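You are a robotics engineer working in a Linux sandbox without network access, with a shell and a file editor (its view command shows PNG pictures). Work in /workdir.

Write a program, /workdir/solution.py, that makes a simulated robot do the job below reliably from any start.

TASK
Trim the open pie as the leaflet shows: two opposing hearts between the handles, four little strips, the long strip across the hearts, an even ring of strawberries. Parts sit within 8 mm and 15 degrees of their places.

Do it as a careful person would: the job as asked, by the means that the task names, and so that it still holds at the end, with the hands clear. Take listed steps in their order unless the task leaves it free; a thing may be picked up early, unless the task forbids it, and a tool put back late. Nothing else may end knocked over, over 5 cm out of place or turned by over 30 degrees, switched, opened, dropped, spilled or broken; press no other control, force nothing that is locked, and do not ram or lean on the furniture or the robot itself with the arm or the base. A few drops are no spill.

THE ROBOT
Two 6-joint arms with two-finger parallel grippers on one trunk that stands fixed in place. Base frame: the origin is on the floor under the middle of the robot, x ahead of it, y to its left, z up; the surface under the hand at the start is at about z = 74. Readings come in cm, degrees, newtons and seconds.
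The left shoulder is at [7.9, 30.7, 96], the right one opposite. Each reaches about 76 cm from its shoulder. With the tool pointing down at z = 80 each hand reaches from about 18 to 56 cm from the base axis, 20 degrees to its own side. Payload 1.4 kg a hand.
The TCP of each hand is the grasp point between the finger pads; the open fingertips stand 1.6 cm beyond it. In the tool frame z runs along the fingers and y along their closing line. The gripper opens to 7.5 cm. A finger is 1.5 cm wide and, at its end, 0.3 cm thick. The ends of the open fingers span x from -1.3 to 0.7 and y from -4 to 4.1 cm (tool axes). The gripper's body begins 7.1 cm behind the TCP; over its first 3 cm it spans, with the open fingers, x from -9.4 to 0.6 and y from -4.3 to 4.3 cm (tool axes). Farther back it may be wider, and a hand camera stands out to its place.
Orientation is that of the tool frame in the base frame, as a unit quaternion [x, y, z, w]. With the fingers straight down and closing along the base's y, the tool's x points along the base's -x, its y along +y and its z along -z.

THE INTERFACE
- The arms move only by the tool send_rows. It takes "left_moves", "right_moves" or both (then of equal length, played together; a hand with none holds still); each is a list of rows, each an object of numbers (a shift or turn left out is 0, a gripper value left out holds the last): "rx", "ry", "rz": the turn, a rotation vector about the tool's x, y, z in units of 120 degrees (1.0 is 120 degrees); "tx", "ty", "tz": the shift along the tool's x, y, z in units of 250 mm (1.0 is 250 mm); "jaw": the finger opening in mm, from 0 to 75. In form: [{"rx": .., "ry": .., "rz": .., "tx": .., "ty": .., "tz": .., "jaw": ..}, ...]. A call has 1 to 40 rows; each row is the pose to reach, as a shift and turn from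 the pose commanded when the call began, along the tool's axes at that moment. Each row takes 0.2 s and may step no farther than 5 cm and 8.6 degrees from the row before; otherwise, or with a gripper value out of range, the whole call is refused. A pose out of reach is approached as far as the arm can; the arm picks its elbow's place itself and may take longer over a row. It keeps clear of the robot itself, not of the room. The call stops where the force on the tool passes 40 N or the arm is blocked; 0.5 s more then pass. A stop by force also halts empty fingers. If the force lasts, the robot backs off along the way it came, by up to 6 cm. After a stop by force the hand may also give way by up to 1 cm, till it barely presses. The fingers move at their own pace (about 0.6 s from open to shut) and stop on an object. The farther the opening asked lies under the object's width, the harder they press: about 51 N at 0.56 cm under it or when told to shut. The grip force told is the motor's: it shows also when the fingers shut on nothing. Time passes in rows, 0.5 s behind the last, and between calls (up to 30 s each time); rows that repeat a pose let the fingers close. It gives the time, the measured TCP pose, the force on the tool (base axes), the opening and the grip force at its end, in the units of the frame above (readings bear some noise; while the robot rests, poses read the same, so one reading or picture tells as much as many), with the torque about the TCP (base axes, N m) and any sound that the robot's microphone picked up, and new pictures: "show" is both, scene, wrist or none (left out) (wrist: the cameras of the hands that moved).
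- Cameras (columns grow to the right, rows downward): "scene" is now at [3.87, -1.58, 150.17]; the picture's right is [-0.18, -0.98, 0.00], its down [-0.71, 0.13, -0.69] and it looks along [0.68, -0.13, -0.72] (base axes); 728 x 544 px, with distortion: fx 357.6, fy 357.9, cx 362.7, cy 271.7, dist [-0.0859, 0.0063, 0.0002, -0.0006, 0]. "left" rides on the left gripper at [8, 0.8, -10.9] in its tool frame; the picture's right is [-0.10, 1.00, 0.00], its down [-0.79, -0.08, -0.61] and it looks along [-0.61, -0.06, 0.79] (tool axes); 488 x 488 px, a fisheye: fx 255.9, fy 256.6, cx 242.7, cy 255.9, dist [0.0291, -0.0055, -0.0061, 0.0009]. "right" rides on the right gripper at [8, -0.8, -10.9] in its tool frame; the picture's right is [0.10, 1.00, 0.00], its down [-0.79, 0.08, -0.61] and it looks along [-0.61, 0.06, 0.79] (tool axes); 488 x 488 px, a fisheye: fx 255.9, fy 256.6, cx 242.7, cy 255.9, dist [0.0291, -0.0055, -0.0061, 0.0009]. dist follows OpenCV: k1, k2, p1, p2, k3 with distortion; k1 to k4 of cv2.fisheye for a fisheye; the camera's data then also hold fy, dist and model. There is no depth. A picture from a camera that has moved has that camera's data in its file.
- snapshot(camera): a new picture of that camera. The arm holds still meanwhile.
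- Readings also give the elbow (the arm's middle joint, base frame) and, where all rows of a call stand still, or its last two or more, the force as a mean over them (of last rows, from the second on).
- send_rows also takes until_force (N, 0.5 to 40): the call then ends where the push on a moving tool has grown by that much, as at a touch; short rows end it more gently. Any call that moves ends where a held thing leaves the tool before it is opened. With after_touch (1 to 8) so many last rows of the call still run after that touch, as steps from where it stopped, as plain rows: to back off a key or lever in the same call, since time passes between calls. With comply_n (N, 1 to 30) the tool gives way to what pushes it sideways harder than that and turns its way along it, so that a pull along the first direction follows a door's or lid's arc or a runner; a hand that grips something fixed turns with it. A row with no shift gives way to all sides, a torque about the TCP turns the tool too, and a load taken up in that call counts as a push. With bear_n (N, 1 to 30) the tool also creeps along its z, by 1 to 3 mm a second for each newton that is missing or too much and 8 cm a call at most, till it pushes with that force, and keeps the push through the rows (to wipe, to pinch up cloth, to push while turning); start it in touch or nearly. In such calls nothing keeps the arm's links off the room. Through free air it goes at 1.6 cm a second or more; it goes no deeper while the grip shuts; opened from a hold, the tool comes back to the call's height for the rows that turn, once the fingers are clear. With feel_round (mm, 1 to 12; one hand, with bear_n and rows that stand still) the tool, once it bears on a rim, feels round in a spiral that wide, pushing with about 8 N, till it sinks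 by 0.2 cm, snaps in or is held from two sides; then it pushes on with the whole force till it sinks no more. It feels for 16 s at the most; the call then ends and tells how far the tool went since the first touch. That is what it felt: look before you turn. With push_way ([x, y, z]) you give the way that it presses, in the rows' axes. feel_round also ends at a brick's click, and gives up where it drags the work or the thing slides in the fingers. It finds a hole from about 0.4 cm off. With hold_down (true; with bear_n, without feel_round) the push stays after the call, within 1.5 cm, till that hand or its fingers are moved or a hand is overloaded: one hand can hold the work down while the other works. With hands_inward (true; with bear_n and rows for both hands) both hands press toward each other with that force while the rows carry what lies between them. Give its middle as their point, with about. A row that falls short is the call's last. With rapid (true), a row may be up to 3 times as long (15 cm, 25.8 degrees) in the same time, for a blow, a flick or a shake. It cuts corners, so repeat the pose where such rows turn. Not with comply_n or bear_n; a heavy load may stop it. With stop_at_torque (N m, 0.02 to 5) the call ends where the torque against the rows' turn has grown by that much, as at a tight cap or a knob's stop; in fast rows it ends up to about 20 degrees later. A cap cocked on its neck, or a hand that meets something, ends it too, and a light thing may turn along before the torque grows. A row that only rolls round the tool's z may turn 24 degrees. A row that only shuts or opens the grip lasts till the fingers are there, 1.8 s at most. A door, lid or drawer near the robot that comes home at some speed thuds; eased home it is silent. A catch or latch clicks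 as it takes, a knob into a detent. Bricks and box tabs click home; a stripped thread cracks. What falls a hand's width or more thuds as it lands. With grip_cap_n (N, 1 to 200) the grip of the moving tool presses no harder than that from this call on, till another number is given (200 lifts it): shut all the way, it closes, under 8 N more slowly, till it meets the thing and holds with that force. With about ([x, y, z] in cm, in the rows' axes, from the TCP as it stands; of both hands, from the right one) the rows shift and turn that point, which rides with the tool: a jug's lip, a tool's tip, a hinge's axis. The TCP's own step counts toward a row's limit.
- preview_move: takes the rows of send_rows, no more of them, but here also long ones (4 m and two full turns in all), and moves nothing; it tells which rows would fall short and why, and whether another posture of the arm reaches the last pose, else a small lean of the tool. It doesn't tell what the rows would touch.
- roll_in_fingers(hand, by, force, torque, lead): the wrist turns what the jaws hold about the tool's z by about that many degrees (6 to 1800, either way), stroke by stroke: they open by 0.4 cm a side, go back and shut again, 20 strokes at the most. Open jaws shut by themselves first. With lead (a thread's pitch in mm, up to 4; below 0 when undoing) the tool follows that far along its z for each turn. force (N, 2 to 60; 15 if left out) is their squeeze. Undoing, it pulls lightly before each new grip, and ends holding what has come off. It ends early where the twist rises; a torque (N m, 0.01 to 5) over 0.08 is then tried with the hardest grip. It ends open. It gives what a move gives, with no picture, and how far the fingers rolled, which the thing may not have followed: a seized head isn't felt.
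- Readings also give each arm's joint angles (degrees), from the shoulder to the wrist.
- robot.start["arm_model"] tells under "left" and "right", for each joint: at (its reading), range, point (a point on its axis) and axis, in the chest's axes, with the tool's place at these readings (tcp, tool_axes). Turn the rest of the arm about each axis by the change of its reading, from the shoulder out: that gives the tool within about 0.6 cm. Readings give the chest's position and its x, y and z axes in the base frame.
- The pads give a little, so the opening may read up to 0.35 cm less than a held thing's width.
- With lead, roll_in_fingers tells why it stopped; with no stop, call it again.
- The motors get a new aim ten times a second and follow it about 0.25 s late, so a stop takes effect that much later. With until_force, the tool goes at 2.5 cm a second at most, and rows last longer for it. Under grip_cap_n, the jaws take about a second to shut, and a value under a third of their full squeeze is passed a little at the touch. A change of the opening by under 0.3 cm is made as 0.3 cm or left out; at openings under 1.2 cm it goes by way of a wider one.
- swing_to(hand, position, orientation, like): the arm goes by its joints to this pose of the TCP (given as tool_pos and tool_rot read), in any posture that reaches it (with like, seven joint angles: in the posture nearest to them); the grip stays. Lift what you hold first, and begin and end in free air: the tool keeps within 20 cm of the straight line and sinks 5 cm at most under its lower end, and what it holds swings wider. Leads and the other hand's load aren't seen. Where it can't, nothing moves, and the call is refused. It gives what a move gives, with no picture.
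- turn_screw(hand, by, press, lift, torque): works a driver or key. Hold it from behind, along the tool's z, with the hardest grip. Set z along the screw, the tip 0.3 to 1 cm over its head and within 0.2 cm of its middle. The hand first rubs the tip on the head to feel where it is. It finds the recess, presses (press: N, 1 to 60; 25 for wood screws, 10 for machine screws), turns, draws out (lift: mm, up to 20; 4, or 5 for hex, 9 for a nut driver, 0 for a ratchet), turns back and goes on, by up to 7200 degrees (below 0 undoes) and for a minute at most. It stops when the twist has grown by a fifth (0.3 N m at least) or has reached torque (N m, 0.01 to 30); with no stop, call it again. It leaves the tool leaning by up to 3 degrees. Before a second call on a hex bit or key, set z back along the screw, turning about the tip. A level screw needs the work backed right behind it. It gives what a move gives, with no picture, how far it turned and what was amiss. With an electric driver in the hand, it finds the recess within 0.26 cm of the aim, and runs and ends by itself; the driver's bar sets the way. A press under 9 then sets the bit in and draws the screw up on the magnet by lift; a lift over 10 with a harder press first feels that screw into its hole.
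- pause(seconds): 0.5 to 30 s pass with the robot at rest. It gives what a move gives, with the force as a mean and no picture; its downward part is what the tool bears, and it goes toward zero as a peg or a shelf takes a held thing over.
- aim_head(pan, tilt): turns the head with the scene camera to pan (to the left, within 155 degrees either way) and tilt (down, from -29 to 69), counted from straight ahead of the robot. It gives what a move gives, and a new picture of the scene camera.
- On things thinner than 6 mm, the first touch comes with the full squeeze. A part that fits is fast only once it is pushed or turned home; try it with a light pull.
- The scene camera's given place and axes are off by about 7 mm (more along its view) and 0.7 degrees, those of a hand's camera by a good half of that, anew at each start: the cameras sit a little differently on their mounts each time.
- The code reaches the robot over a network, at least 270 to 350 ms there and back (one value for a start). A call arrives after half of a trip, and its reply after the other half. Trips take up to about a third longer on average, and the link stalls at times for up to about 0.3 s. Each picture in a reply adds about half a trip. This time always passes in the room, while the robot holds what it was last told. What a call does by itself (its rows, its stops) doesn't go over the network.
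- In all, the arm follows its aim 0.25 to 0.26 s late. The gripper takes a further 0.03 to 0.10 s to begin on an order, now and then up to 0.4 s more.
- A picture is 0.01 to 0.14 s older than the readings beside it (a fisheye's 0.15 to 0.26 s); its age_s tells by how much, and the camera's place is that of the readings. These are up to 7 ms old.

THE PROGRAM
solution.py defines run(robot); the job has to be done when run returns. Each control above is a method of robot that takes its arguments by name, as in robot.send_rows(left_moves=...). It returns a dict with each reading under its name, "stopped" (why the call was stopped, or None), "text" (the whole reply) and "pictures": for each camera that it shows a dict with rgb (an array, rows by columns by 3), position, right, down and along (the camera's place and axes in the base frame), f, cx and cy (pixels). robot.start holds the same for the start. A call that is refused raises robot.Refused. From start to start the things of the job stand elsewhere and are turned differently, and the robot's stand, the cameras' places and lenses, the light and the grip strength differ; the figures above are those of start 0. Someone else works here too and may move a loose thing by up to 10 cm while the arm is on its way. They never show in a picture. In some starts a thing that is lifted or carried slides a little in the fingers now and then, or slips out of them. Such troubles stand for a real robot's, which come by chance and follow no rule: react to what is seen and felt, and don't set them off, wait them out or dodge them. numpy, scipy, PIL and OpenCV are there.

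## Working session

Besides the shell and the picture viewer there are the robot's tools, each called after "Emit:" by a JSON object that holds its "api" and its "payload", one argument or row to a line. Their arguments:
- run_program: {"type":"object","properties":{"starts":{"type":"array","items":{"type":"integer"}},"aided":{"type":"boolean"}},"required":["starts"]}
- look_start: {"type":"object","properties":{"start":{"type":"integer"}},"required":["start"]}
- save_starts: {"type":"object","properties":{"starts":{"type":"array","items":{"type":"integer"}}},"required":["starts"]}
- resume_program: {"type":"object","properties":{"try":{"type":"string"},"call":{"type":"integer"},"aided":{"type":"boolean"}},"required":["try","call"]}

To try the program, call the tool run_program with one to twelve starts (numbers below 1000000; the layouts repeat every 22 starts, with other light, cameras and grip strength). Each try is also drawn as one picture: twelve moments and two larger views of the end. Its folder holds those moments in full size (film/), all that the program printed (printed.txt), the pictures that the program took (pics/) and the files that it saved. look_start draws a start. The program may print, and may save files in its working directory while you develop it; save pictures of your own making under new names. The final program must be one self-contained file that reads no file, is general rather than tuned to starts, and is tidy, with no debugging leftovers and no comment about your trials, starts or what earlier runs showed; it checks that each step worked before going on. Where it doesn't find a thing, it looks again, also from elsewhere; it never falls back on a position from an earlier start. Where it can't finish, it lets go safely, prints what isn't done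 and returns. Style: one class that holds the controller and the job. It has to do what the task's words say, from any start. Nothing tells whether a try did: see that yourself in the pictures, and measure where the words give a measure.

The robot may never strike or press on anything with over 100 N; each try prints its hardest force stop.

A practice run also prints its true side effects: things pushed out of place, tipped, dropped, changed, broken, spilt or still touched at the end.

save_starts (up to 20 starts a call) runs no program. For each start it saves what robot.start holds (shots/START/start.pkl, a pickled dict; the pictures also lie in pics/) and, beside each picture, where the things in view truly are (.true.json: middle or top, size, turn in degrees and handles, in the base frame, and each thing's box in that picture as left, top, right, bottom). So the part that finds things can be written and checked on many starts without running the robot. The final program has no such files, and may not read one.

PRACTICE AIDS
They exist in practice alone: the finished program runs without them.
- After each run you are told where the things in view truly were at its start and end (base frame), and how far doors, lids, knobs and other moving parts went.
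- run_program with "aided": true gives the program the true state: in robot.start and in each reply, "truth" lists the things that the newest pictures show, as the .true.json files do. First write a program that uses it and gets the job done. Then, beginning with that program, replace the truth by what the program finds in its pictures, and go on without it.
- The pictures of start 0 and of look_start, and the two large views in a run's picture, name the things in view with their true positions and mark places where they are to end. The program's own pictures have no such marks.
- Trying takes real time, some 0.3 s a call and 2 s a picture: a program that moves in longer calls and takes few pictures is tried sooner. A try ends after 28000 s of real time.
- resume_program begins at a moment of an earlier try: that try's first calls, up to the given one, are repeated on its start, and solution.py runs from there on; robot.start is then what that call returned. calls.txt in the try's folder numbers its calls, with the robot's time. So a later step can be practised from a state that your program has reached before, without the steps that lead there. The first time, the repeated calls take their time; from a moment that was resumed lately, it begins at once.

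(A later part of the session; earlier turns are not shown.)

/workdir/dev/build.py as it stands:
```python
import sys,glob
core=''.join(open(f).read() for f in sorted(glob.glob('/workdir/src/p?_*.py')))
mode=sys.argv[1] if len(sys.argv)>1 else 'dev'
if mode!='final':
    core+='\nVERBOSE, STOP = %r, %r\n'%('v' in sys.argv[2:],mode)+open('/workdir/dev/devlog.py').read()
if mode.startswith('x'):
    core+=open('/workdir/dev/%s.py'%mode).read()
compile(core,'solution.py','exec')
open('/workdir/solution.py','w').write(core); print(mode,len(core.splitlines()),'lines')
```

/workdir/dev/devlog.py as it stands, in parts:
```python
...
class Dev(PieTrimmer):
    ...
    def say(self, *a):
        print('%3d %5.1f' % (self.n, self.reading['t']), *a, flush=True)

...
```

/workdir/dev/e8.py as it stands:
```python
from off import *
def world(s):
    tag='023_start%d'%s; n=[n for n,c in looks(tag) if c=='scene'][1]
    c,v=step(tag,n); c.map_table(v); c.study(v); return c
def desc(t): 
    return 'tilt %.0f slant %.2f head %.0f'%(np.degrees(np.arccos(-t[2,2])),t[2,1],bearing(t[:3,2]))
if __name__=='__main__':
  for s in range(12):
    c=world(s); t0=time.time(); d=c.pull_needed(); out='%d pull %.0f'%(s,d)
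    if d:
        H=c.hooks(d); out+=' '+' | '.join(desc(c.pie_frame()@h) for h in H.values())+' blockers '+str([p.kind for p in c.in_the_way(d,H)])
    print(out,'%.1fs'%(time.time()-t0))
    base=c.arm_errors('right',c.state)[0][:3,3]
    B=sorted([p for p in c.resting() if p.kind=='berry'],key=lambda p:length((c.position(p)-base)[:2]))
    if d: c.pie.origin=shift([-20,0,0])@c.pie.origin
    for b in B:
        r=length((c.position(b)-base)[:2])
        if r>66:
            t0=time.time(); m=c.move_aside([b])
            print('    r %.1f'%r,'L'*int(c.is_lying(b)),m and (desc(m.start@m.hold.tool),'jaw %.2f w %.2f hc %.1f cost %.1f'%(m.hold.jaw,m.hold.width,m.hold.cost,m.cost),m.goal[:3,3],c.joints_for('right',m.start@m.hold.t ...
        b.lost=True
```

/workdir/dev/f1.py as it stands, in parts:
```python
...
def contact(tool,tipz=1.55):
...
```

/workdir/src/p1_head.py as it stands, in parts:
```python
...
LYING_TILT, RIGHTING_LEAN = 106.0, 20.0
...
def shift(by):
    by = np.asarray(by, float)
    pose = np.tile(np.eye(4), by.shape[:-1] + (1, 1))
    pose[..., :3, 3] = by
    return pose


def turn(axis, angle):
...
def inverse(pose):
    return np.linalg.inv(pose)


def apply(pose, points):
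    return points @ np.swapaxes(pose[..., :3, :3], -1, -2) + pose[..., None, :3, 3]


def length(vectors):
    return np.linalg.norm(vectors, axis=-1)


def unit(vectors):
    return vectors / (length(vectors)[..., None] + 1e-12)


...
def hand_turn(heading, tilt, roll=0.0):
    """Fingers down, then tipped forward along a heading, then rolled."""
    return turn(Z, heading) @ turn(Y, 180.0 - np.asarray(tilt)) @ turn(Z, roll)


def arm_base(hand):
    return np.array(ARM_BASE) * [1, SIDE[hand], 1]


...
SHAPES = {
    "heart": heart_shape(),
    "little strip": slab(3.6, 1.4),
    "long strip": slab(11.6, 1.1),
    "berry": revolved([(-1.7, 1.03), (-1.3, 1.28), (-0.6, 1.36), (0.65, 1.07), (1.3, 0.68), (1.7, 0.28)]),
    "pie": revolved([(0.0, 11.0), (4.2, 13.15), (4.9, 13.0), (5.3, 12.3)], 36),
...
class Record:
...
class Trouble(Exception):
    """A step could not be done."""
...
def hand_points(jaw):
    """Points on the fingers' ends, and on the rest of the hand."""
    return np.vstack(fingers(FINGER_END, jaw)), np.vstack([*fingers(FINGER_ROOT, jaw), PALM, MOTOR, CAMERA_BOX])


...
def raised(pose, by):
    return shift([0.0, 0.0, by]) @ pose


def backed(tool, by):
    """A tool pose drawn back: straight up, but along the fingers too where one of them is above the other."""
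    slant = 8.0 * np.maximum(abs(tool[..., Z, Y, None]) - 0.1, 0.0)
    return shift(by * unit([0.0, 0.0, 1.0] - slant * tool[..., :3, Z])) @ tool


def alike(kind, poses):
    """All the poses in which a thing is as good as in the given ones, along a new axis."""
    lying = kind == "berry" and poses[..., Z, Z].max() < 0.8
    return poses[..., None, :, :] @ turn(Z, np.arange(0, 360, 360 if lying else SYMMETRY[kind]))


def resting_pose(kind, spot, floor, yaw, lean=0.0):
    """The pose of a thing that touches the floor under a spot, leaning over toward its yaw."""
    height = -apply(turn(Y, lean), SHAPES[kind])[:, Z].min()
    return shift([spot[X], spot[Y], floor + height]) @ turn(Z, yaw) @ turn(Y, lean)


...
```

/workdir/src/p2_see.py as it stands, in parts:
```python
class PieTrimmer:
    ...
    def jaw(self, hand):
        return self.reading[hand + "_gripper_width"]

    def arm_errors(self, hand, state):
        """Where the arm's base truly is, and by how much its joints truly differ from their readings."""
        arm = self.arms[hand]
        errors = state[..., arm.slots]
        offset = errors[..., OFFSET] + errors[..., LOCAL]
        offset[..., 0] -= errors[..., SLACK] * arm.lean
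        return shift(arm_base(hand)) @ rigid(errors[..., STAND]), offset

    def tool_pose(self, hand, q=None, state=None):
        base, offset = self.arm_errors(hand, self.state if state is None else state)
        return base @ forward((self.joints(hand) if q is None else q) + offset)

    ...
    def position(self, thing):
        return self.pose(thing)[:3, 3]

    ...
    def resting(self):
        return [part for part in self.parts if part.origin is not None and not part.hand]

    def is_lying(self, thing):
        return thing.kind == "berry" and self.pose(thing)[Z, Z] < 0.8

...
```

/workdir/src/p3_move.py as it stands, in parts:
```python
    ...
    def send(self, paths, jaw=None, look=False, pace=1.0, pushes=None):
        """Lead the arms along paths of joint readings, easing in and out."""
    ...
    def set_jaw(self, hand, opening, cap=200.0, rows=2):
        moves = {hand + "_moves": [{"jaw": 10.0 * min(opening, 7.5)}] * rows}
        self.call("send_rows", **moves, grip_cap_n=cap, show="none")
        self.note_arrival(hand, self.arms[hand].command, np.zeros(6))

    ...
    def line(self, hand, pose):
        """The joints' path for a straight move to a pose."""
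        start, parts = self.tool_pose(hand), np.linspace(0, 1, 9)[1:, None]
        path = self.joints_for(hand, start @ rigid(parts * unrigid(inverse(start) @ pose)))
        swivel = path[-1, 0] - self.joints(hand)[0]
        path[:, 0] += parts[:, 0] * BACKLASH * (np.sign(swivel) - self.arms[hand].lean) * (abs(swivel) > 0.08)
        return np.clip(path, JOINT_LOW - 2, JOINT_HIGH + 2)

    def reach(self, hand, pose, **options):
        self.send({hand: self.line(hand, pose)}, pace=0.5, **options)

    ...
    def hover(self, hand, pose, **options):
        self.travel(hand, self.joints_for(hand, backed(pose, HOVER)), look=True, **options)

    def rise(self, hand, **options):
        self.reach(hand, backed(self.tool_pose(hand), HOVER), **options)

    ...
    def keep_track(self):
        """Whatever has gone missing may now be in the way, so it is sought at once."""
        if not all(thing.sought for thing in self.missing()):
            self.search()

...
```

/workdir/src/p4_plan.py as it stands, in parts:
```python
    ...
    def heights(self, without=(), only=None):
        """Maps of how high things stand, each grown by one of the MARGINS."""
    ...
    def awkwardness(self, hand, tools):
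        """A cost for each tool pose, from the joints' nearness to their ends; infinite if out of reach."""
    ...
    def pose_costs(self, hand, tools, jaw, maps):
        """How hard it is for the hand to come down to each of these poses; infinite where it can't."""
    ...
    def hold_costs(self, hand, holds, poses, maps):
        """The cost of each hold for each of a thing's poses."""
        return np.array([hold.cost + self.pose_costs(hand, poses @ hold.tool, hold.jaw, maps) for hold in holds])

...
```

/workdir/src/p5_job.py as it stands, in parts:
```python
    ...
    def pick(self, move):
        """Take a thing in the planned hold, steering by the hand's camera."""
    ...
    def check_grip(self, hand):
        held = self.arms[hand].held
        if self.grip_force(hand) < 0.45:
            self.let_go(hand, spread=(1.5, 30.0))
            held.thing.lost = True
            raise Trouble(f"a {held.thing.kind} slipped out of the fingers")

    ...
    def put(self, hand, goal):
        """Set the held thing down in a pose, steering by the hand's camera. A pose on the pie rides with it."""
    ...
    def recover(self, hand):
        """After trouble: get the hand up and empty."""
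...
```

```bash
cd /workdir; grep -h TRIAL runs/026_start*/log.txt | sed 's/^.*TRIAL //; s/  */ /g' | sort -k1,1n -k3,3n -k2,2n | cut -c1-125
```

```text
35 -0.2 0.0 r 53.0 z 75.7 [74.08 74.44] 398>286/33 286>286/34 278>398/0 | a berry slipped out of the fin | LOST dr -1.9
35 -0.2 0.0 r 58.2 z 76.5 [74.98 76.17] 402>234/36 234>234/30 | ok | dr -0.4
35 -0.2 0.0 r 61.4 z 75.7 [74.15 74.35] 458>288/167 274>274/52 | ok | dr 0.2
35 -0.2 0.0 r 62.4 z 75.7 [74.05 74.75] 389>276/12 276>415/0 415>271/25 271>271/14 266>396/0 | a berry slipped out of the fin
35 -0.2 0.0 r 64.9 z 75.7 [74.21 74.87] 396>251/59 249>249/49 | ok | dr 0.5
35 0.3 0.0 r 40.8 z 75.7 [74.05 74.65] 399>252/60 252>252/51 | ok | dr 0.2
35 0.3 0.0 r 54.1 z 75.7 [74.07 74.78] 398>255/84 252>255/24 | ok | dr 0.4
35 0.3 0.0 r 54.5 z 76.5 [74.84 75.21] 398>282/20 282>282/19 278>398/0 | a berry slipped out of the fin | LOST dr -2.4
35 0.3 0.0 r 58.8 z 76.5 [74.82 76.32] 397>223/18 223>412/1 412>180/11 180>422/1 422>0/1 0>400/0 | the fingers did not get a 
35 0.3 0.0 r 59.7 z 76.5 [74.87 75.62] 413>250/33 250>250/31 | ok | dr -0.1
35 0.3 0.0 r 62.1 z 75.7 [74.11 74.73] 401>250/31 250>247/23 | ok | dr 0.3
35 -0.2 0.6 r 47.5 z 76.5 [74.83 75.07] 399>283/24 283>283/22 280>399/1 | a berry slipped out of the fin | LOST dr -3.2
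35 -0.2 0.6 r 54.0 z 75.7 [] | a berry is not where it was | dr -7.2
35 -0.2 0.6 r 54.2 z 76.5 [74.86 75.33] 397>282/18 282>411/0 411>259/39 259>259/37 | ok | dr -0.3
35 -0.2 0.6 r 59.3 z 76.5 [75. 75.66] 393>275/16 275>416/0 416>260/18 260>420/0 420>244/59 244>250/31 | stopped in row 6 (rig
35 -0.2 0.6 r 60.2 z 75.7 [] | stopped in row 5 (right hand): | dr 0.0
35 -0.2 0.6 r 61.6 z 75.7 [74.14 74.78] 396>238/33 238>240/44 | ok | dr 0.5
35 -0.2 0.6 r 62.2 z 75.7 [74.04 74.71] 446>273/18 273>410/0 410>267/28 267>265/20 262>402/1 | a berry slipped out of the fin
35 0.3 0.6 r 54.6 z 75.7 [74.04 74.38] 388>269/16 269>408/0 408>262/29 262>262/29 | ok | dr 0.3
35 0.3 0.6 r 57.9 z 76.5 [74.42 74.7 ] 401>260/42 260>260/41 | ok | dr 0.4
35 0.3 0.6 r 59.9 z 76.5 [74.88 75.7 ] 397>254/27 254>251/0 251>400/1 | a berry slipped out of the fin | LOST dr -1.3
35 0.3 0.6 r 62.0 z 75.7 [74.08 74.47] 396>250/21 250>250/25 | ok | dr 0.1
35 -0.2 1.2 r 52.4 z 76.5 [74.72 74.81] 401>286/37 286>286/36 | ok | dr -0.5
35 -0.2 1.2 r 55.5 z 75.7 [74.06 74.3 ] 398>279/21 279>279/20 275>394/0 | a berry slipped out of the fin | LOST dr -2.6
35 -0.2 1.2 r 58.3 z 76.5 [74.24 74.25] 456>298/12 298>416/1 416>275/97 277>277/62 | ok | dr 0.0
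35 -0.2 1.2 r 59.0 z 76.5 [74.81 74.92] 400>291/45 291>291/45 | ok | dr -0.2
35 -0.2 1.2 r 59.2 z 76.5 [74.95 75.08] 400>291/51 291>293/55 | stopped in row 5 (right hand): | dr -5.1
35 -0.2 1.2 r 62.5 z 75.7 [74.07 74.52] 454>246/59 251>259/47 | ok | dr -0.1
35 -0.2 1.2 r 67.9 z 75.8 [74.19 74.42] 403>290/46 290>290/46 | ok | dr 0.1
35 -0.2 1.2 r 68.5 z 75.7 [74.11 74.11] 403>282/83 266>266/52 | ok | dr -0.2
35 0.3 1.2 r 58.3 z 76.5 [74.16 74.29] 460>286/42 286>286/39 | ok | dr 0.0
35 0.3 1.2 r 59.6 z 76.5 [74.82 75.42] 398>250/20 250>250/15 246>398/1 | a berry slipped out of the fin | LOST dr -3.5
35 0.3 1.2 r 60.5 z 75.7 [74.01 74.58] 468>259/16 259>418/2 418>242/25 242>242/25 238>396/1 | a berry slipped out of the fin 
35 0.3 1.2 r 68.5 z 75.7 [] | a berry is not where it was | dr -6.3
35 0.3 1.2 r 69.4 z 75.7 [74.16 74.52] 400>282/15 282>412/0 412>267/28 267>267/29 264>394/0 | a berry slipped out of the fin 
35 0.3 1.2 r 72.0 z 75.7 [74.12 74.59] 400>253/19 253>414/1 414>240/26 240>240/25 235>396/0 | a berry slipped out of the fin 
45 -0.2 0.0 r 53.2 z 76.5 [74.85 75.8 ] 422>269/11 269>437/0 437>245/34 245>242/23 240>420/0 | a berry slipped out of the fin
45 -0.2 0.0 r 54.4 z 75.7 [74.12 74.32] 415>303/38 303>303/32 | ok | dr 0.3
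45 -0.2 0.0 r 59.5 z 76.5 [74.88 75.68] 416>182/12 182>434/0 434>0/200 0>421/1 | the fingers did not get a berr | dr -0.2
45 -0.2 0.0 r 70.5 z 75.7 [74.01 74.22] 422>309/28 309>309/33 | ok | dr -0.0
45 0.3 0.0 r 46.8 z 76.5 [74.88 76.4 ] 430>0/394 0>423/1 | the fingers did not get a berr | dr -0.3
45 0.3 0.0 r 54.9 z 75.7 [74.14 75.38] 422>184/30 184>184/25 177>415/1 | a berry slipped out of the fin | LOST dr -2.7
45 0.3 0.0 r 60.5 z 76.5 [74.99 76.48] 417>199/17 199>429/1 429>168/19 168>441/1 441>0/337 0>413/0 | the fingers did not get 
45 0.3 0.0 r 62.2 z 75.7 [74.18 75.3 ] 410>199/20 199>199/21 197>415/0 | a berry slipped out of the fin | LOST dr -4.1
45 0.3 0.0 r 70.9 z 75.7 [74.2 75.82] 407>0/0 0>422/0 | the fingers did not get a berr | dr 1.3
45 0.3 0.0 r 73.0 z 75.7 [74.05 75.99] 416>0/15 0>420/0 | the fingers did not get a berr | dr 0.6
45 -0.2 0.6 r 39.6 z 75.7 [74.04 74.83] 423>248/23 248>248/25 242>423/1 | a berry slipped out of the fin | LOST dr -2.0
45 -0.2 0.6 r 58.2 z 76.5 [74.9 76.59] 422>276/14 276>437/0 437>192/19 192>444/1 444>0/253 0>422/1 | the fingers did not get 
45 -0.2 0.6 r 59.3 z 76.5 [74.92 75.87] 424>218/19 218>437/0 437>0/405 0>421/0 | the fingers did not get a berr | LOST dr 0.2
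45 -0.2 0.6 r 60.3 z 76.5 [74.84 76.4 ] 419>158/18 158>419/1 | the fingers did not get a berr | dr 0.4
45 -0.2 0.6 r 60.9 z 76.5 [74.9 76.28] 421>191/26 191>187/6 187>417/1 | a berry slipped out of the fin | LOST dr -3.7
45 -0.2 0.6 r 61.6 z 75.7 [74.17 74.86] 415>242/22 242>242/28 238>418/1 | a berry slipped out of the fin | LOST dr -2.9
45 -0.2 0.6 r 63.1 z 75.7 [74.16 76.04] 421>246/19 246>437/1 437>0/196 0>416/0 | the fingers did not get a berr | dr -0.6
45 -0.2 0.6 r 69.3 z 75.7 [74.07 75.42] 406>234/16 234>434/0 434>221/20 221>221/14 218>418/0 | a berry slipped out of the fin
45 -0.2 0.6 r 70.1 z 75.7 [74.14 75.92] 414>81/9 81>418/0 | the fingers did not get a berr | LOST dr 0.0
45 -0.2 0.6 r 70.2 z 75.7 [74.16 75.46] 408>173/17 173>428/1 428>0/0 0>418/1 | the fingers did not get a berr | dr 1.2
45 0.3 0.6 r 64.1 z 75.7 [74.13 74.8 ] 415>240/22 240>240/20 238>418/1 | a berry slipped out of the fin | LOST dr -4.1
45 0.3 0.6 r 68.0 z 75.7 [74.09 75.03] 413>211/15 211>432/0 432>0/277 0>422/1 | the fingers did not get a berr | dr -0.0
45 0.3 0.6 r 72.8 z 75.7 [74.29 74.8 ] 418>185/13 185>434/0 434>0/396 0>422/0 | the fingers did not get a berr | dr 0.9
45 0.3 0.6 r 73.4 z 75.7 [74.11 75.49] 419>217/16 217>437/1 437>167/27 167>167/20 161>422/0 | a berry slipped out of the fin 
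45 -0.2 1.2 r 48.0 z 76.5 [74.83 74.96] 420>304/33 304>304/33 | ok | dr -0.1
45 -0.2 1.2 r 52.2 z 75.7 [74.08 74.47] 416>268/14 268>437/1 437>286/13 286>445/0 445>260/53 260>260/54 252>421/1 | a berry s
45 -0.2 1.2 r 54.8 z 75.7 [74.09 74.54] 418>272/14 272>428/1 428>282/16 282>439/1 439>255/31 255>255/33 248>418/1 | a berry s
45 -0.2 1.2 r 60.7 z 76.5 [] | a berry is not where it was | dr -1.8
45 -0.2 1.2 r 62.2 z 75.7 [74.08 74.64] 420>247/18 247>432/0 432>259/11 259>437/1 437>262/17 262>418/1 | the fingers did not 
45 -0.2 1.2 r 62.9 z 76.2 [] | there is no room to take a ber | dr 0.8
45 -0.2 1.2 r 69.1 z 75.7 [74.04 74.82] 420>248/23 248>248/29 244>422/2 | a berry slipped out of the fin | LOST dr -2.5
45 0.3 1.2 r 48.2 z 76.4 [74.78 75.5 ] 406>259/9 259>438/1 438>217/9 217>438/0 438>206/20 206>206/11 203>423/0 | a berry slip
45 0.3 1.2 r 52.3 z 75.7 [74. 74.29] 411>224/18 224>429/0 429>252/20 252>252/16 250>419/2 | a berry slipped out of the fin | 
45 0.3 1.2 r 58.1 z 75.7 [74.02 74.8 ] 421>211/14 211>429/1 429>199/24 199>199/29 195>413/0 | a berry slipped out of the fin 
45 0.3 1.2 r 58.8 z 76.5 [74.82 77.02] 422>189/5 189>440/0 440>0/326 0>415/1 | the fingers did not get a berr | LOST dr -0.0
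45 0.3 1.2 r 61.2 z 75.7 [74.06 75.18] 422>216/15 216>434/1 434>228/11 228>437/0 437>192/21 192>190/0 190>420/1 | a berry sli
45 0.3 1.2 r 63.0 z 75.7 [74.16 75.9 ] 416>186/9 186>435/1 435>0/400 0>421/1 | the fingers did not get a berr | dr 0.1
45 0.3 1.2 r 66.4 z 75.7 [74.08 75.21] 422>245/21 245>248/0 248>418/1 | a berry slipped out of the fin | LOST dr -1.2
45 0.3 1.2 r 68.2 z 75.7 [74.05 75.22] 429>158/17 158>418/0 | the fingers did not get a berr | dr 1.5
55 -0.2 0.0 r 58.2 z 76.2 [74.55 76.63] 504>0/0 0>502/0 | the fingers did not get a berr | dr -0.4
55 -0.2 0.0 r 60.7 z 76.5 [74.86 76.88] 449>0/0 0>445/0 | the fingers did not get a berr | dr -0.2
55 -0.2 0.0 r 62.4 z 75.7 [74.16 76. ] 437>0/95 0>446/1 | the fingers did not get a berr | dr -0.2
55 -0.2 0.0 r 62.5 z 75.7 [74.15 75.88] 439>0/166 0>444/1 | the fingers did not get a berr | dr -0.4
55 0.3 0.0 r 47.9 z 76.5 [74.74 76.66] 451>0/7 0>438/1 | the fingers did not get a berr | dr 0.3
55 0.3 0.0 r 54.5 z 75.7 [74.12 75.86] 445>0/189 0>439/1 | the fingers did not get a berr | dr 0.1
55 0.3 0.0 r 57.4 z 76.5 [74.82 76.7 ] 439>0/254 0>446/1 | the fingers did not get a berr | dr 0.3
55 0.3 0.0 r 58.4 z 76.5 [74.9 76.71] 439>0/234 0>444/0 | the fingers did not get a berr | dr -0.1
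55 0.3 0.0 r 58.9 z 76.5 [74.92 76.83] 437>0/328 0>441/2 | the fingers did not get a berr | dr -0.7
55 0.3 0.0 r 59.6 z 76.5 [74.95 76.83] 439>0/84 0>445/0 | the fingers did not get a berr | dr -0.1
55 0.3 0.0 r 63.4 z 75.7 [74.11 75.88] 440>0/40 0>446/0 | the fingers did not get a berr | dr -0.3
55 0.3 0.0 r 69.7 z 75.7 [74.12 75.95] 447>0/0 0>442/0 | the fingers did not get a berr | dr 0.4
55 -0.2 0.6 r 54.3 z 76.5 [74.77 75.57] 435>262/23 262>262/29 258>438/1 | a berry slipped out of the fin | dr -0.1
55 -0.2 0.6 r 57.8 z 76.5 [74.74 76.61] 445>0/1 0>441/0 | the fingers did not get a berr | dr -0.0
55 -0.2 0.6 r 61.8 z 75.7 [74.15 75.72] 437>151/27 151>442/0 | the fingers did not get a berr | dr 0.4
55 -0.2 0.6 r 63.2 z 75.7 [74.22 76.01] 440>208/13 208>459/0 459>0/241 0>443/0 | the fingers did not get a berr | dr 0.4
55 -0.2 0.6 r 72.1 z 75.7 [74.06 76.17] 439>0/260 0>442/1 | the fingers did not get a berr | dr 0.9
55 -0.2 0.6 r 73.6 z 75.7 [74.12 75.62] 451>0/229 0>442/1 | the fingers did not get a berr | LOST dr 0.2
55 0.3 0.6 r 53.3 z 75.7 [74.08 75.55] 439>0/107 0>437/0 | the fingers did not get a berr | dr -0.3
55 0.3 0.6 r 54.7 z 76.5 [74.81 76.24] 451>0/409 0>435/2 | the fingers did not get a berr | dr -0.2
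55 0.3 0.6 r 62.0 z 75.7 [74.04 75.61] 442>0/52 0>434/0 | the fingers did not get a berr | dr -0.1
55 0.3 0.6 r 63.8 z 75.7 [74.04 75.72] 444>0/7 0>444/2 | the fingers did not get a berr | dr 0.3
55 -0.2 1.2 r 55.2 z 76.5 [74.89 75.57] 437>264/17 264>451/0 451>270/18 270>458/1 458>258/24 258>258/26 253>443/2 | a berry s
55 -0.2 1.2 r 60.3 z 75.7 [74.08 75.57] 439>0/0 0>439/0 | the fingers did not get a berr | dr 0.2
55 -0.2 1.2 r 66.2 z 76.5 [74.88 76.72] 440>111/18 111>440/1 | the fingers did not get a berr | dr 1.7
55 0.3 1.2 r 46.5 z 76.4 [74.72 75.65] 451>0/278 0>441/0 | the fingers did not get a berr | dr 0.0
55 0.3 1.2 r 52.0 z 75.7 [74.02 75.33] 439>0/172 0>445/0 | the fingers did not get a berr | dr 0.0
55 0.3 1.2 r 53.0 z 76.5 [74.74 75.91] 437>0/1 0>439/2 | the fingers did not get a berr | dr -0.5
55 0.3 1.2 r 55.3 z 75.7 [74.01 75.29] 439>0/53 0>435/0 | the fingers did not get a berr | dr 0.2
55 0.3 1.2 r 61.5 z 75.7 [74.11 75.4 ] 444>0/89 0>434/2 | the fingers did not get a berr | dr 0.3
55 0.3 1.2 r 63.5 z 75.7 [74.15 75.49] 443>0/0 0>437/0 | the fingers did not get a berr | dr -0.2
55 0.3 1.2 r 70.5 z 75.7 [74.15 75.7 ] 447>0/1 0>437/1 | the fingers did not get a berr | dr 0.5
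55 0.3 1.2 r 74.4 z 75.7 [73.97 75.07] 440>0/52 0>437/2 | the fingers did not get a berr | dr 0.4
```

```bash
cd /workdir/dev; cat > xhold.py <<'E'


def far_hold(tilt,roll,e,gap,lying=False,heading=0):
    level=turn(Y,LYING_TILT*lying); shape,belly=apply(level,SHAPES["berry"]),apply(level,np.array([[0.0,0.0,-0.3]]))[0]
    tool=shift(belly)@hand_turn(heading,tilt,roll)@shift([-0.15,0,-1.25])
    across=apply(inverse(tool),shape[shape[:,Z]>shape[:,Z].min()+0.1])[:,Y]
    width,middle=np.ptp(across),(across.min()+across.max())/2
    tool=tool@shift([0,middle,0])
    too_low=shape[:,Z].min()+0.03-apply(tool,hand_points(width+gap)[0])[:,Z].min()
    h=unit(np.cross(tool[:3,Y],[0,0,1.])); up=np.cross(h,tool[:3,Y]); h*=np.sign(h@tool[:3,Z])
    tool=shift(max(too_low,0)*up/up[Z]+e*h)@tool
    return Record(tool=inverse(level)@tool,width=width,jaw=width+gap,cost=0,lift=too_low)


def rake_hold(tilt, roll, over):
    tool = shift([0, 0, 1.7]) @ hand_turn(0, tilt, roll)
    return Record(tool=tool @ shift([0.1, np.sign(tool[Z, Y]) * (0.3 + 0.26 * over), over - 1.6]), jaw=0.0, cost=0)

WIDER = 0.0


class Dev(Dev):
    def pinch_berry(self, hand, hold):
        if hold.sink > 0.5:
            self.set_jaw(hand, hold.width + 0.3)
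        if hold.sink:
            self.reach(hand, raised(self.tool_pose(hand), -hold.sink))
        self.zs = [apply(self.tool_pose(hand), hand_points(self.jaw(hand))[0])[:, 2].min()]
        ok = super().pinch_berry(hand, hold)
        self.zs.append(apply(self.tool_pose(hand), hand_points(self.jaw(hand))[0])[:, 2].min())
        return ok

    def rake(self, b, start, hold, press):
        target = lambda: shift(self.position(b) - start[:3, 3]) @ start @ hold.tool
        self.hover('right', target(), jaw=3.0)
        self.reach('right', backed(target(), 3.0), look=True)
        self.reach('right', raised(target(), 0.8), jaw=0.0)
        pose = target()
        self.reach('right', raised(pose, -press))
        self.zs = [self.tool_pose('right')[Z, 3] - pose[Z, 3]]
        back = -unit(pose[:3, Z] * [1, 1, 0])
        self.send({'right': self.line('right', shift(4.0 * back) @ raised(pose, -press))}, pace=0.25)
        self.zs.append(self.tool_pose('right')[Z, 3] - pose[Z, 3])
        self.reach('right', raised(self.tool_pose('right'), 3.0), jaw=4.0)
        b.lost = True
        self.rise('right', look=True)
        self.keep_track()

    def fetch_pie(self):
        r = lambda p: length((self.position(p) - self.arm_errors('right', self.state)[0][:3, 3])[:2])
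        rng = np.random.default_rng(int(abs(self.state).sum() * 1e6))
        combos = [(roll, tilt, e, gap, sink) for roll, tilt in ((40, 60), (50, 65)) for e in (-0.3, 0.0) for gap, sink in ((0.45, 0.3), (0.7, 0.3), (0.9, 0.6))]
        combos += combos[:6]
        rng.shuffle(combos)
        combos += [(90, 69, over, 0, press) for over in (0.6, 1.2) for press in (0.5, 1.2)]
        for roll, tilt, e, gap, sink in combos:
            self.searches = 0
            self.keep_track()
            B = sorted([p for p in self.resting() if p.kind == 'berry' and not p.lost and not self.is_lying(p)], key=lambda p: -r(p))
            for b in B:
                holds = [far_hold(tilt, s * roll, e, gap) if gap else rake_hold(tilt, s * roll, e) for s in (1, -1)]
                starts = alike('berry', self.pose(b))
                maps = self.heights([b])
                k = self.hold_costs('right', holds, starts, maps)
                for i, h in enumerate(holds):
                    k[i][np.array([self.awkwardness('right', shift(0.3 * unit(self.position(b) - arm_base('right'))) @ starts @ h.tool)])[0] > 99] = np.inf
                if np.isfinite(k.min()):
                    break
            else:
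                continue
            i, j = np.unravel_index(np.argmin(k), k.shape)
            holds[i].sink, before, r0, self.grips, self.zs, grips = sink, self.position(b), r(b), [], [], []
            out = 'ok'
            try:
                if gap:
                    self.pick(Record(thing=b, hand='right', hold=holds[i], start=starts[j], goal=starts[j], cost=k.min()))
                    self.check_grip('right')
                    grips = list(self.grips)
                    self.put('right', starts[j])
                else:
                    self.rake(b, starts[j], holds[i], sink)
            except (Trouble, self.robot.Refused) as trouble:
                out, grips = str(trouble)[8:18], list(self.grips)
                self.recover('right')
                self.keep_track()
            self.say('TRIAL', roll, e, gap, sink, 'r %.0f' % r0, np.round(np.array(self.zs) - (before[2] - 1.7) * (gap > 0), 2), out, 'lying' * int(self.is_lying(b)), 'LOST' * b.lost, 'dr %.1f' % (r(b) - r0), *grips)
        raise Trouble('stop')
E
cat > f2.py <<'E'
from f1 import *
from e8 import world,desc
exec(open('xhold.py').read().split('WIDER')[0])
c=world(9)
for p in c.parts: p.lost=True
base=c.arm_errors('right',c.state)[0][:3,3]; c.pie.origin=shift([-20,0,0])@c.pie.origin; maps=c.heights()
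def maxr(h,ang=-11):
    R=np.arange(68,78,0.1); Ps=np.array([resting_pose('berry',base[:2]+r*np.array([np.cos(np.radians(ang)),np.sin(np.radians(ang))]),74,0) for r in R])
    k=c.pose_costs('right',alike('berry',Ps)@h.tool,h.jaw,maps).min(1); return R[np.isfinite(k)].max() if np.isfinite(k).any() else 0
for roll in (30,40,50):
    for e in (-.3,0):
      for gap in (.45,.9):
        r,t,h=max(((maxr(h),t,h) for t in np.arange(55,70,1.0) for h in [far_hold(t,roll,e,gap)]),key=lambda x:x[0])
        a,w,o=contact(h.tool)
        print('roll',roll,'e',e,gap,'tilt',t,'slant %.2f maxr %.1f lift %.2f w %.2f/%.2f'%(h.tool[2,1],r,h.lift,h.width,w),[round(contact(shift([0,0,d])@h.tool)[0]) for d in (-.2,0,.25)],o[0][0],o[1][0])
print([(t,maxr(rake_hold(t,90,.6))) for t in (66,69,72,75)])
E
python f2.py; cd ..; python dev/build.py xhold v
```

```text
roll 30 e -0.3 0.45 tilt 58.0 slant 0.42 maxr 72.9 lift 0.11 w 2.95/2.91 [33, 34, 31] [-0.27  1.48  1.35] [ 0.6  -1.43  1.49]
roll 30 e -0.3 0.9 tilt 58.0 slant 0.42 maxr 72.9 lift 0.21 w 2.95/2.88 [34, 33, 30] [-0.19  1.48  1.42] [ 0.63 -1.4   1.51]
roll 30 e 0 0.45 tilt 58.0 slant 0.42 maxr 72.7 lift 0.11 w 2.95/2.95 [15, 15, 31] [-0.1   1.48  1.11] [ 0.57 -1.48  1.5 ]
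roll 30 e 0 0.9 tilt 58.0 slant 0.42 maxr 72.7 lift 0.21 w 2.95/2.93 [15, 32, 28] [-0.01  1.48  1.17] [ 0.59 -1.45  1.52]
roll 40 e -0.3 0.45 tilt 61.0 slant 0.56 maxr 74.2 lift 0.37 w 3.07/3.01 [47, 46, 44] [-0.43  1.54  1.21] [ 0.59 -1.47  1.52]
roll 40 e -0.3 0.9 tilt 62.0 slant 0.57 maxr 74.5 lift 0.51 w 3.08/2.97 [47, 45, 42] [-0.29  1.54  1.33] [ 0.68 -1.43  1.55]
roll 40 e 0 0.45 tilt 61.0 slant 0.56 maxr 74.0 lift 0.37 w 3.07/3.08 [23, 46, 43] [-0.25  1.54  0.96] [ 0.65 -1.54  1.5 ]
roll 40 e 0 0.9 tilt 62.0 slant 0.57 maxr 74.3 lift 0.51 w 3.08/3.01 [46, 44, 41] [-0.11  1.54  1.08] [ 0.68 -1.47  1.49]
roll 50 e -0.3 0.45 tilt 66.0 slant 0.70 maxr 75.8 lift 0.59 w 3.22/3.09 [47, 46, 46] [0.04 1.61 1.55] [ 0.63 -1.48  1.53]
roll 50 e -0.3 0.9 tilt 67.0 slant 0.71 maxr 76.1 lift 0.76 w 3.22/2.94 [48, 49, 47] [-0.01  1.61  1.51] [ 0.69 -1.33  1.52]
roll 50 e 0 0.45 tilt 66.0 slant 0.70 maxr 75.6 lift 0.59 w 3.22/3.17 [22, 46, 42] [0.28 1.61 1.34] [ 0.68 -1.56  1.51]
roll 50 e 0 0.9 tilt 67.0 slant 0.71 maxr 75.9 lift 0.76 w 3.22/2.97 [43, 41, 39] [0.48 1.61 1.49] [ 0.63 -1.36  1.53]
[(66, np.float64(75.99999999999955)), (69, np.float64(76.39999999999952)), (72, np.float64(76.59999999999951)), (75, np.float64(76.6999999999995))]
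xhold 1773 lines
```

```bash
cd /workdir; sed -i 's/for e in (-0.3, 0.0) for gap/for e in (-0.1, 0.25) for gap/' dev/xhold.py; python dev/build.py xhold v
```

```text
xhold 1773 lines
```

Emit:
{"api": "run_program", "payload": {
  "starts": [0,6,7,9,10,11],
  "aided": true
}}

```text
start 0: the program ran to its end; ended at 883 s after 343 calls; force stops 0; side effects: tart berry2 broken; picture: runs/027_start0/film.png
truly, at the start (base frame, cm): thick pastry heart middle [54.6, 26.0, 75.2], turned 99.0 degrees; thick pastry heart middle [51.4, 17.1, 75.2], turned -90.0 degrees; little pastry strip middle [44.4, 29.2, 75.2], turned -12.0 degrees; little pastry strip middle [43.7, 24.5, 75.2], turned -4.0 degrees; little pastry strip middle [42.0, 20.9, 75.2], turned -34.0 degrees; little pastry strip middle [42.4, 15.2, 75.2], turned -4.0 degrees; long pastry strip middle [45.2, 9.7, 75.2], turned -6.0 degrees; hulled strawberry middle [68.6, -54.0, 75.7], turned 51.0 degrees; hulled strawberry middle [37.2, -33.3, 75.7], turned -60.0 degrees; hulled strawberry middle [72.6, -48.3, 75.7], turned 127.0 degrees; hulled strawberry middle [49.0, -51.1, 76.5], turned 86.0 degrees; hulled strawberry middle [28.8, -32.9, 75.7], turned -19.0 degrees; hulled strawberry middle [48.7, -64.0, 75.7], turned 172.0 degrees; hulled strawberry middle [54.9, -43.3, 76.5], turned 178.0 degrees; hulled strawberry middle [71.7, -61.1, 75.7], turned 73.0 degrees; hulled strawberry middle [35.6, -21.1, 75.7], turned -87.0 degrees
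truly, at the end (base frame, cm): thick pastry heart middle [54.6, 26.0, 75.2], turned 99.0 degrees; thick pastry heart middle [51.4, 17.1, 75.2], turned -90.0 degrees; little pastry strip middle [44.4, 29.2, 75.2], turned -12.0 degrees; little pastry strip middle [43.7, 24.5, 75.2], turned -4.0 degrees; little pastry strip middle [42.0, 20.9, 75.2], turned -34.0 degrees; little pastry strip middle [42.4, 15.2, 75.2], turned -4.0 degrees; long pastry strip middle [45.2, 9.7, 75.2], turned -6.0 degrees; hulled strawberry middle [66.9, -53.8, 75.7], turned 51.0 degrees; hulled strawberry middle [37.2, -33.3, 75.7], turned -60.0 degrees; hulled strawberry middle [72.6, -48.4, 75.6], turned 124.0 degrees; hulled strawberry middle [49.5, -51.3, 76.5], turned 84.0 degrees; hulled strawberry middle [28.8, -32.9, 75.7], turned -19.0 degrees; hulled strawberry middle [34.8, -57.0, 75.7], turned 128.0 degrees; hulled strawberry middle [49.6, -31.1, 75.2], turned 166.0 degrees; hulled strawberry middle [73.1, -59.6, 75.7], turned 70.0 degrees; hulled strawberry middle [35.6, -21.1, 75.7], turned -87.0 degrees
Trouble: stopped in row 5 (right hand): the held thing left the tool; the commanded pose is now the measured o
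Trouble: stopped in row 1 (right hand): the held thing left the tool; the commanded pose is now the measured o
Trouble: stopped in row 5 (right hand): the held thing left the tool; the commanded pose is now the measured o
Trouble: stopped in row 1 (right hand): the held thing left the tool; the commanded pose is now the measured o
Trouble: stop
Not done: heart, heart, little strip, little strip, little strip, little strip, long strip, berry, berry, berr
real 723 s, cpu 39 s

start 6: the program ran to its end; ended at 697 s after 259 calls; force stops 0; side effects: tart berry6 broken; picture: runs/027_start6/film.png
truly, at the start (base frame, cm): thick pastry heart middle [57.4, 37.6, 75.2], turned -157.0 degrees; thick pastry heart middle [58.3, 28.4, 75.2], turned -87.0 degrees; little pastry strip middle [50.6, 39.9, 75.2], turned -9.0 degrees; little pastry strip middle [50.2, 35.2, 75.2], turned -1.0 degrees; little pastry strip middle [48.2, 32.1, 75.2], turned 0.0 degrees; little pastry strip middle [49.4, 25.9, 75.2], turned -1.0 degrees; long pastry strip middle [52.6, 20.6, 75.2], turned -3.0 degrees; hulled strawberry middle [53.9, -52.8, 75.7], turned 118.0 degrees; hulled strawberry middle [30.2, -37.5, 75.7], turned 61.0 degrees; hulled strawberry middle [32.5, -18.3, 75.7], turned -9.0 degrees; hulled strawberry middle [52.4, -42.4, 76.5], turned 147.0 degrees; hulled strawberry middle [76.8, -32.5, 75.7], turned -138.0 degrees; hulled strawberry middle [77.5, -26.8, 75.7], turned -138.0 degrees; hulled strawberry middle [65.1, -27.6, 76.5], turned -54.0 degrees; hulled strawberry middle [39.9, -19.5, 75.7], turned -160.0 degrees; hulled strawberry middle [71.1, -36.5, 75.7], turned 151.0 degrees
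truly, at the end (base frame, cm): thick pastry heart middle [57.4, 37.6, 75.2], turned -157.0 degrees; thick pastry heart middle [58.3, 28.4, 75.2], turned -87.0 degrees; little pastry strip middle [50.6, 39.9, 75.2], turned -9.0 degrees; little pastry strip middle [50.2, 35.2, 75.2], turned -1.0 degrees; little pastry strip middle [48.2, 32.1, 75.2], turned 0.0 degrees; little pastry strip middle [49.4, 25.9, 75.2], turned -1.0 degrees; long pastry strip middle [52.6, 20.6, 75.2], turned -3.0 degrees; hulled strawberry middle [51.9, -52.1, 75.7], turned 86.0 degrees; hulled strawberry middle [30.2, -37.5, 75.7], turned 61.0 degrees; hulled strawberry middle [32.5, -18.3, 75.7], turned -9.0 degrees; hulled strawberry middle [52.3, -42.4, 76.5], turned 147.0 degrees; hulled strawberry middle [77.5, -32.5, 75.7], turned -136.0 degrees; hulled strawberry middle [83.5, -30.4, 75.7], turned -135.0 degrees; hulled strawberry middle [69.5, -27.4, 74.9], turned -128.0 degrees; hulled strawberry middle [39.9, -19.5, 75.7], turned -160.0 degrees; hulled strawberry middle [66.8, -38.3, 75.7], turned 143.0 degrees
Trouble: stop
Not done: heart, heart, little strip, little strip, little strip, little strip, long strip, berry, berry, berr
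real 563 s, cpu 30 s

start 7: the program ran to its end; ended at 703 s after 269 calls; force stops 0; side effects: tart berry3 broken; picture: runs/027_start7/film.png
truly, at the start (base frame, cm): thick pastry heart middle [57.1, 29.7, 75.2], turned -47.0 degrees; thick pastry heart middle [54.3, 22.6, 75.2], turned -88.0 degrees; little pastry strip middle [46.9, 34.4, 75.2], turned -10.0 degrees; little pastry strip middle [46.4, 29.7, 75.2], turned -2.0 degrees; little pastry strip middle [44.6, 25.4, 75.2], turned 141.0 degrees; little pastry strip middle [45.3, 20.4, 75.2], turned -2.0 degrees; long pastry strip middle [48.4, 15.0, 75.2], turned -4.0 degrees; hulled strawberry middle [67.3, -51.7, 75.7], turned 14.0 degrees; hulled strawberry middle [77.7, -37.9, 75.7], turned -135.0 degrees; hulled strawberry middle [32.0, -52.6, 75.7], turned 6.0 degrees; hulled strawberry middle [74.4, -29.2, 75.7], turned 15.0 degrees; hulled strawberry middle [41.2, -51.6, 75.7], turned -8.0 degrees; hulled strawberry middle [57.6, -61.3, 75.7], turned -56.0 degrees; hulled strawberry middle [58.5, -30.0, 76.5], turned 92.0 degrees; hulled strawberry middle [49.4, -49.9, 76.5], turned 47.0 degrees; hulled strawberry middle [54.1, -35.7, 76.5], turned -156.0 degrees
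truly, at the end (base frame, cm): thick pastry heart middle [57.1, 29.7, 75.2], turned -47.0 degrees; thick pastry heart middle [54.3, 22.6, 75.2], turned -88.0 degrees; little pastry strip middle [46.9, 34.4, 75.2], turned -10.0 degrees; little pastry strip middle [46.4, 29.7, 75.2], turned -2.0 degrees; little pastry strip middle [44.6, 25.4, 75.2], turned 141.0 degrees; little pastry strip middle [45.3, 20.4, 75.2], turned -2.0 degrees; long pastry strip middle [48.4, 15.0, 75.2], turned -4.0 degrees; hulled strawberry middle [64.5, -50.0, 75.7], turned 8.0 degrees; hulled strawberry middle [74.8, -38.7, 75.2], turned 24.0 degrees; hulled strawberry middle [32.0, -52.6, 75.7], turned 6.0 degrees; hulled strawberry middle [76.2, -30.7, 75.1], turned 74.0 degrees; hulled strawberry middle [41.2, -51.6, 75.7], turned -8.0 degrees; hulled strawberry middle [56.2, -57.0, 75.7], turned -81.0 degrees; hulled strawberry middle [58.4, -30.0, 76.5], turned 92.0 degrees; hulled strawberry middle [49.4, -49.9, 76.5], turned 47.0 degrees; hulled strawberry middle [54.0, -35.7, 76.5], turned -156.0 degrees
Trouble: a berry slipped out of the fingers
Trouble: stop
Not done: heart, heart, little strip, little strip, little strip, little strip, long strip, berry, berry, berr
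real 564 s, cpu 29 s

start 9: the program ran to its end; ended at 711 s after 271 calls; force stops 0; side effects: tart berry3 broken; picture: runs/027_start9/film.png
truly, at the start (base frame, cm): thick pastry heart middle [62.0, 24.7, 75.2], turned -44.0 degrees; thick pastry heart middle [60.8, 15.6, 75.2], turned -79.0 degrees; little pastry strip middle [51.5, 25.9, 75.2], turned -1.0 degrees; little pastry strip middle [51.8, 21.3, 75.2], turned 7.0 degrees; little pastry strip middle [52.1, 16.6, 75.2], turned -1.0 degrees; little pastry strip middle [52.4, 11.9, 75.2], turned 7.0 degrees; long pastry strip middle [56.3, 7.1, 75.2], turned 5.0 degrees; hulled strawberry middle [51.6, -46.4, 76.5], turned -52.0 degrees; hulled strawberry middle [40.9, -40.5, 75.7], turned -170.0 degrees; hulled strawberry middle [38.1, -20.7, 75.7], turned 27.0 degrees; hulled strawberry middle [71.2, -55.3, 75.7], turned 48.0 degrees; hulled strawberry middle [79.3, -40.0, 75.7], turned -17.0 degrees; hulled strawberry middle [40.9, -29.6, 75.7], turned -18.0 degrees; hulled strawberry middle [61.3, -56.4, 76.5], turned -58.0 degrees; hulled strawberry middle [37.6, -58.4, 75.7], turned -76.0 degrees; hulled strawberry middle [43.5, -51.6, 75.2], turned -84.0 degrees
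truly, at the end (base frame, cm): thick pastry heart middle [62.0, 24.7, 75.2], turned -44.0 degrees; thick pastry heart middle [60.8, 15.6, 75.2], turned -79.0 degrees; little pastry strip middle [51.5, 25.9, 75.2], turned -1.0 degrees; little pastry strip middle [51.8, 21.3, 75.2], turned 7.0 degrees; little pastry strip middle [52.1, 16.6, 75.2], turned -1.0 degrees; little pastry strip middle [52.4, 11.9, 75.2], turned 7.0 degrees; long pastry strip middle [56.3, 7.1, 75.2], turned 5.0 degrees; hulled strawberry middle [51.8, -46.6, 76.5], turned -52.0 degrees; hulled strawberry middle [40.9, -40.5, 75.7], turned -170.0 degrees; hulled strawberry middle [38.1, -20.7, 75.7], turned 27.0 degrees; hulled strawberry middle [72.0, -54.7, 75.1], turned 26.0 degrees; hulled strawberry middle [78.5, -38.1, 75.2], turned 48.0 degrees; hulled strawberry middle [40.9, -29.6, 75.7], turned -18.0 degrees; hulled strawberry middle [57.0, -49.9, 76.5], turned -59.0 degrees; hulled strawberry middle [37.6, -58.4, 75.7], turned -76.0 degrees; hulled strawberry middle [43.5, -51.6, 75.2], turned -84.0 degrees
Trouble: stop
Not done: heart, heart, little strip, little strip, little strip, little strip, long strip, berry, berry, berr
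real 592 s, cpu 30 s

start 10: the program ran to its end; ended at 707 s after 272 calls; force stops 0; side effects: none; picture: runs/027_start10/film.png
truly, at the start (base frame, cm): thick pastry heart middle [55.4, 30.2, 75.2], turned -78.0 degrees; thick pastry heart middle [58.4, 22.4, 75.2], turned -62.0 degrees; little pastry strip middle [44.6, 30.6, 75.2], turned -54.0 degrees; little pastry strip middle [46.2, 25.2, 75.2], turned -75.0 degrees; little pastry strip middle [49.7, 20.8, 75.2], turned 16.0 degrees; little pastry strip middle [51.4, 16.3, 75.2], turned 24.0 degrees; long pastry strip middle [56.5, 12.9, 75.2], turned 22.0 degrees; hulled strawberry middle [75.5, -51.5, 75.7], turned 89.0 degrees; hulled strawberry middle [59.7, -60.2, 75.7], turned -48.0 degrees; hulled strawberry middle [78.3, -35.3, 75.7], turned 171.0 degrees; hulled strawberry middle [44.2, -39.7, 75.7], turned 23.0 degrees; hulled strawberry middle [43.9, -47.0, 75.7], turned 147.0 degrees; hulled strawberry middle [49.8, -6.4, 75.7], turned 87.0 degrees; hulled strawberry middle [65.5, -32.2, 76.5], turned 72.0 degrees; hulled strawberry middle [39.3, -21.3, 75.7], turned 168.0 degrees; hulled strawberry middle [46.7, -14.3, 75.7], turned 18.0 degrees
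truly, at the end (base frame, cm): thick pastry heart middle [55.4, 30.2, 75.2], turned -78.0 degrees; thick pastry heart middle [58.4, 22.4, 75.2], turned -62.0 degrees; little pastry strip middle [44.6, 30.6, 75.2], turned -54.0 degrees; little pastry strip middle [46.2, 25.2, 75.2], turned -75.0 degrees; little pastry strip middle [49.7, 20.8, 75.2], turned 16.0 degrees; little pastry strip middle [51.4, 16.3, 75.2], turned 24.0 degrees; long pastry strip middle [56.5, 12.9, 75.2], turned 22.0 degrees; hulled strawberry middle [71.9, -50.7, 75.7], turned 82.0 degrees; hulled strawberry middle [62.9, -55.9, 75.7], turned -79.0 degrees; hulled strawberry middle [77.6, -35.3, 75.7], turned 171.0 degrees; hulled strawberry middle [44.2, -39.7, 75.7], turned 23.0 degrees; hulled strawberry middle [43.9, -47.0, 75.7], turned 147.0 degrees; hulled strawberry middle [49.8, -6.4, 75.7], turned 87.0 degrees; hulled strawberry middle [65.5, -32.2, 76.5], turned 72.0 degrees; hulled strawberry middle [39.3, -21.3, 75.7], turned 168.0 degrees; hulled strawberry middle [46.7, -14.3, 75.7], turned 18.0 degrees
Trouble: stop
Not done: heart, heart, little strip, little strip, little strip, little strip, long strip, berry, berry, berr
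real 579 s, cpu 26 s

start 11: the program ran to its end; ended at 680 s after 267 calls; force stops 0; side effects: none; picture: runs/027_start11/film.png
truly, at the start (base frame, cm): thick pastry heart middle [54.9, 36.0, 75.2], turned -93.0 degrees; thick pastry heart middle [55.7, 27.7, 75.2], turned -77.0 degrees; little pastry strip middle [46.1, 37.7, 75.2], turned 1.0 degrees; little pastry strip middle [46.5, 33.1, 75.2], turned 9.0 degrees; little pastry strip middle [46.9, 28.4, 75.2], turned 1.0 degrees; little pastry strip middle [47.3, 23.7, 75.2], turned 9.0 degrees; long pastry strip middle [51.4, 19.0, 75.2], turned 7.0 degrees; hulled strawberry middle [39.1, -42.9, 75.7], turned -18.0 degrees; hulled strawberry middle [77.0, -25.7, 75.7], turned -34.0 degrees; hulled strawberry middle [54.9, -35.2, 76.5], turned 167.0 degrees; hulled strawberry middle [69.7, -52.0, 75.2], turned 163.0 degrees; hulled strawberry middle [66.8, -32.5, 76.5], turned 36.0 degrees; hulled strawberry middle [55.5, -25.5, 76.5], turned -131.0 degrees; hulled strawberry middle [47.0, -40.6, 75.7], turned 65.0 degrees; hulled strawberry middle [78.6, -32.0, 75.7], turned 24.0 degrees; hulled strawberry middle [59.1, -53.1, 75.7], turned 180.0 degrees
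truly, at the end (base frame, cm): thick pastry heart middle [54.9, 36.0, 75.2], turned -93.0 degrees; thick pastry heart middle [55.7, 27.7, 75.2], turned -77.0 degrees; little pastry strip middle [46.1, 37.7, 75.2], turned 1.0 degrees; little pastry strip middle [46.5, 33.1, 75.2], turned 9.0 degrees; little pastry strip middle [46.9, 28.4, 75.2], turned 1.0 degrees; little pastry strip middle [47.3, 23.7, 75.2], turned 9.0 degrees; long pastry strip middle [51.4, 19.0, 75.2], turned 7.0 degrees; hulled strawberry middle [39.1, -42.9, 75.7], turned -18.0 degrees; hulled strawberry middle [73.2, -27.0, 75.7], turned -52.0 degrees; hulled strawberry middle [55.1, -35.2, 76.5], turned 167.0 degrees; hulled strawberry middle [69.7, -52.0, 75.2], turned 163.0 degrees; hulled strawberry middle [61.2, -33.0, 76.5], turned 21.0 degrees; hulled strawberry middle [55.7, -25.5, 76.5], turned -131.0 degrees; hulled strawberry middle [47.0, -40.6, 75.7], turned 65.0 degrees; hulled strawberry middle [79.2, -29.7, 75.7], turned 15.0 degrees; hulled strawberry middle [58.9, -52.6, 75.7], turned 180.0 degrees
Trouble: stop
Not done: heart, heart, little strip, little strip, little strip, little strip, long strip, berry, berry, berr
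real 558 s, cpu 25 s
```

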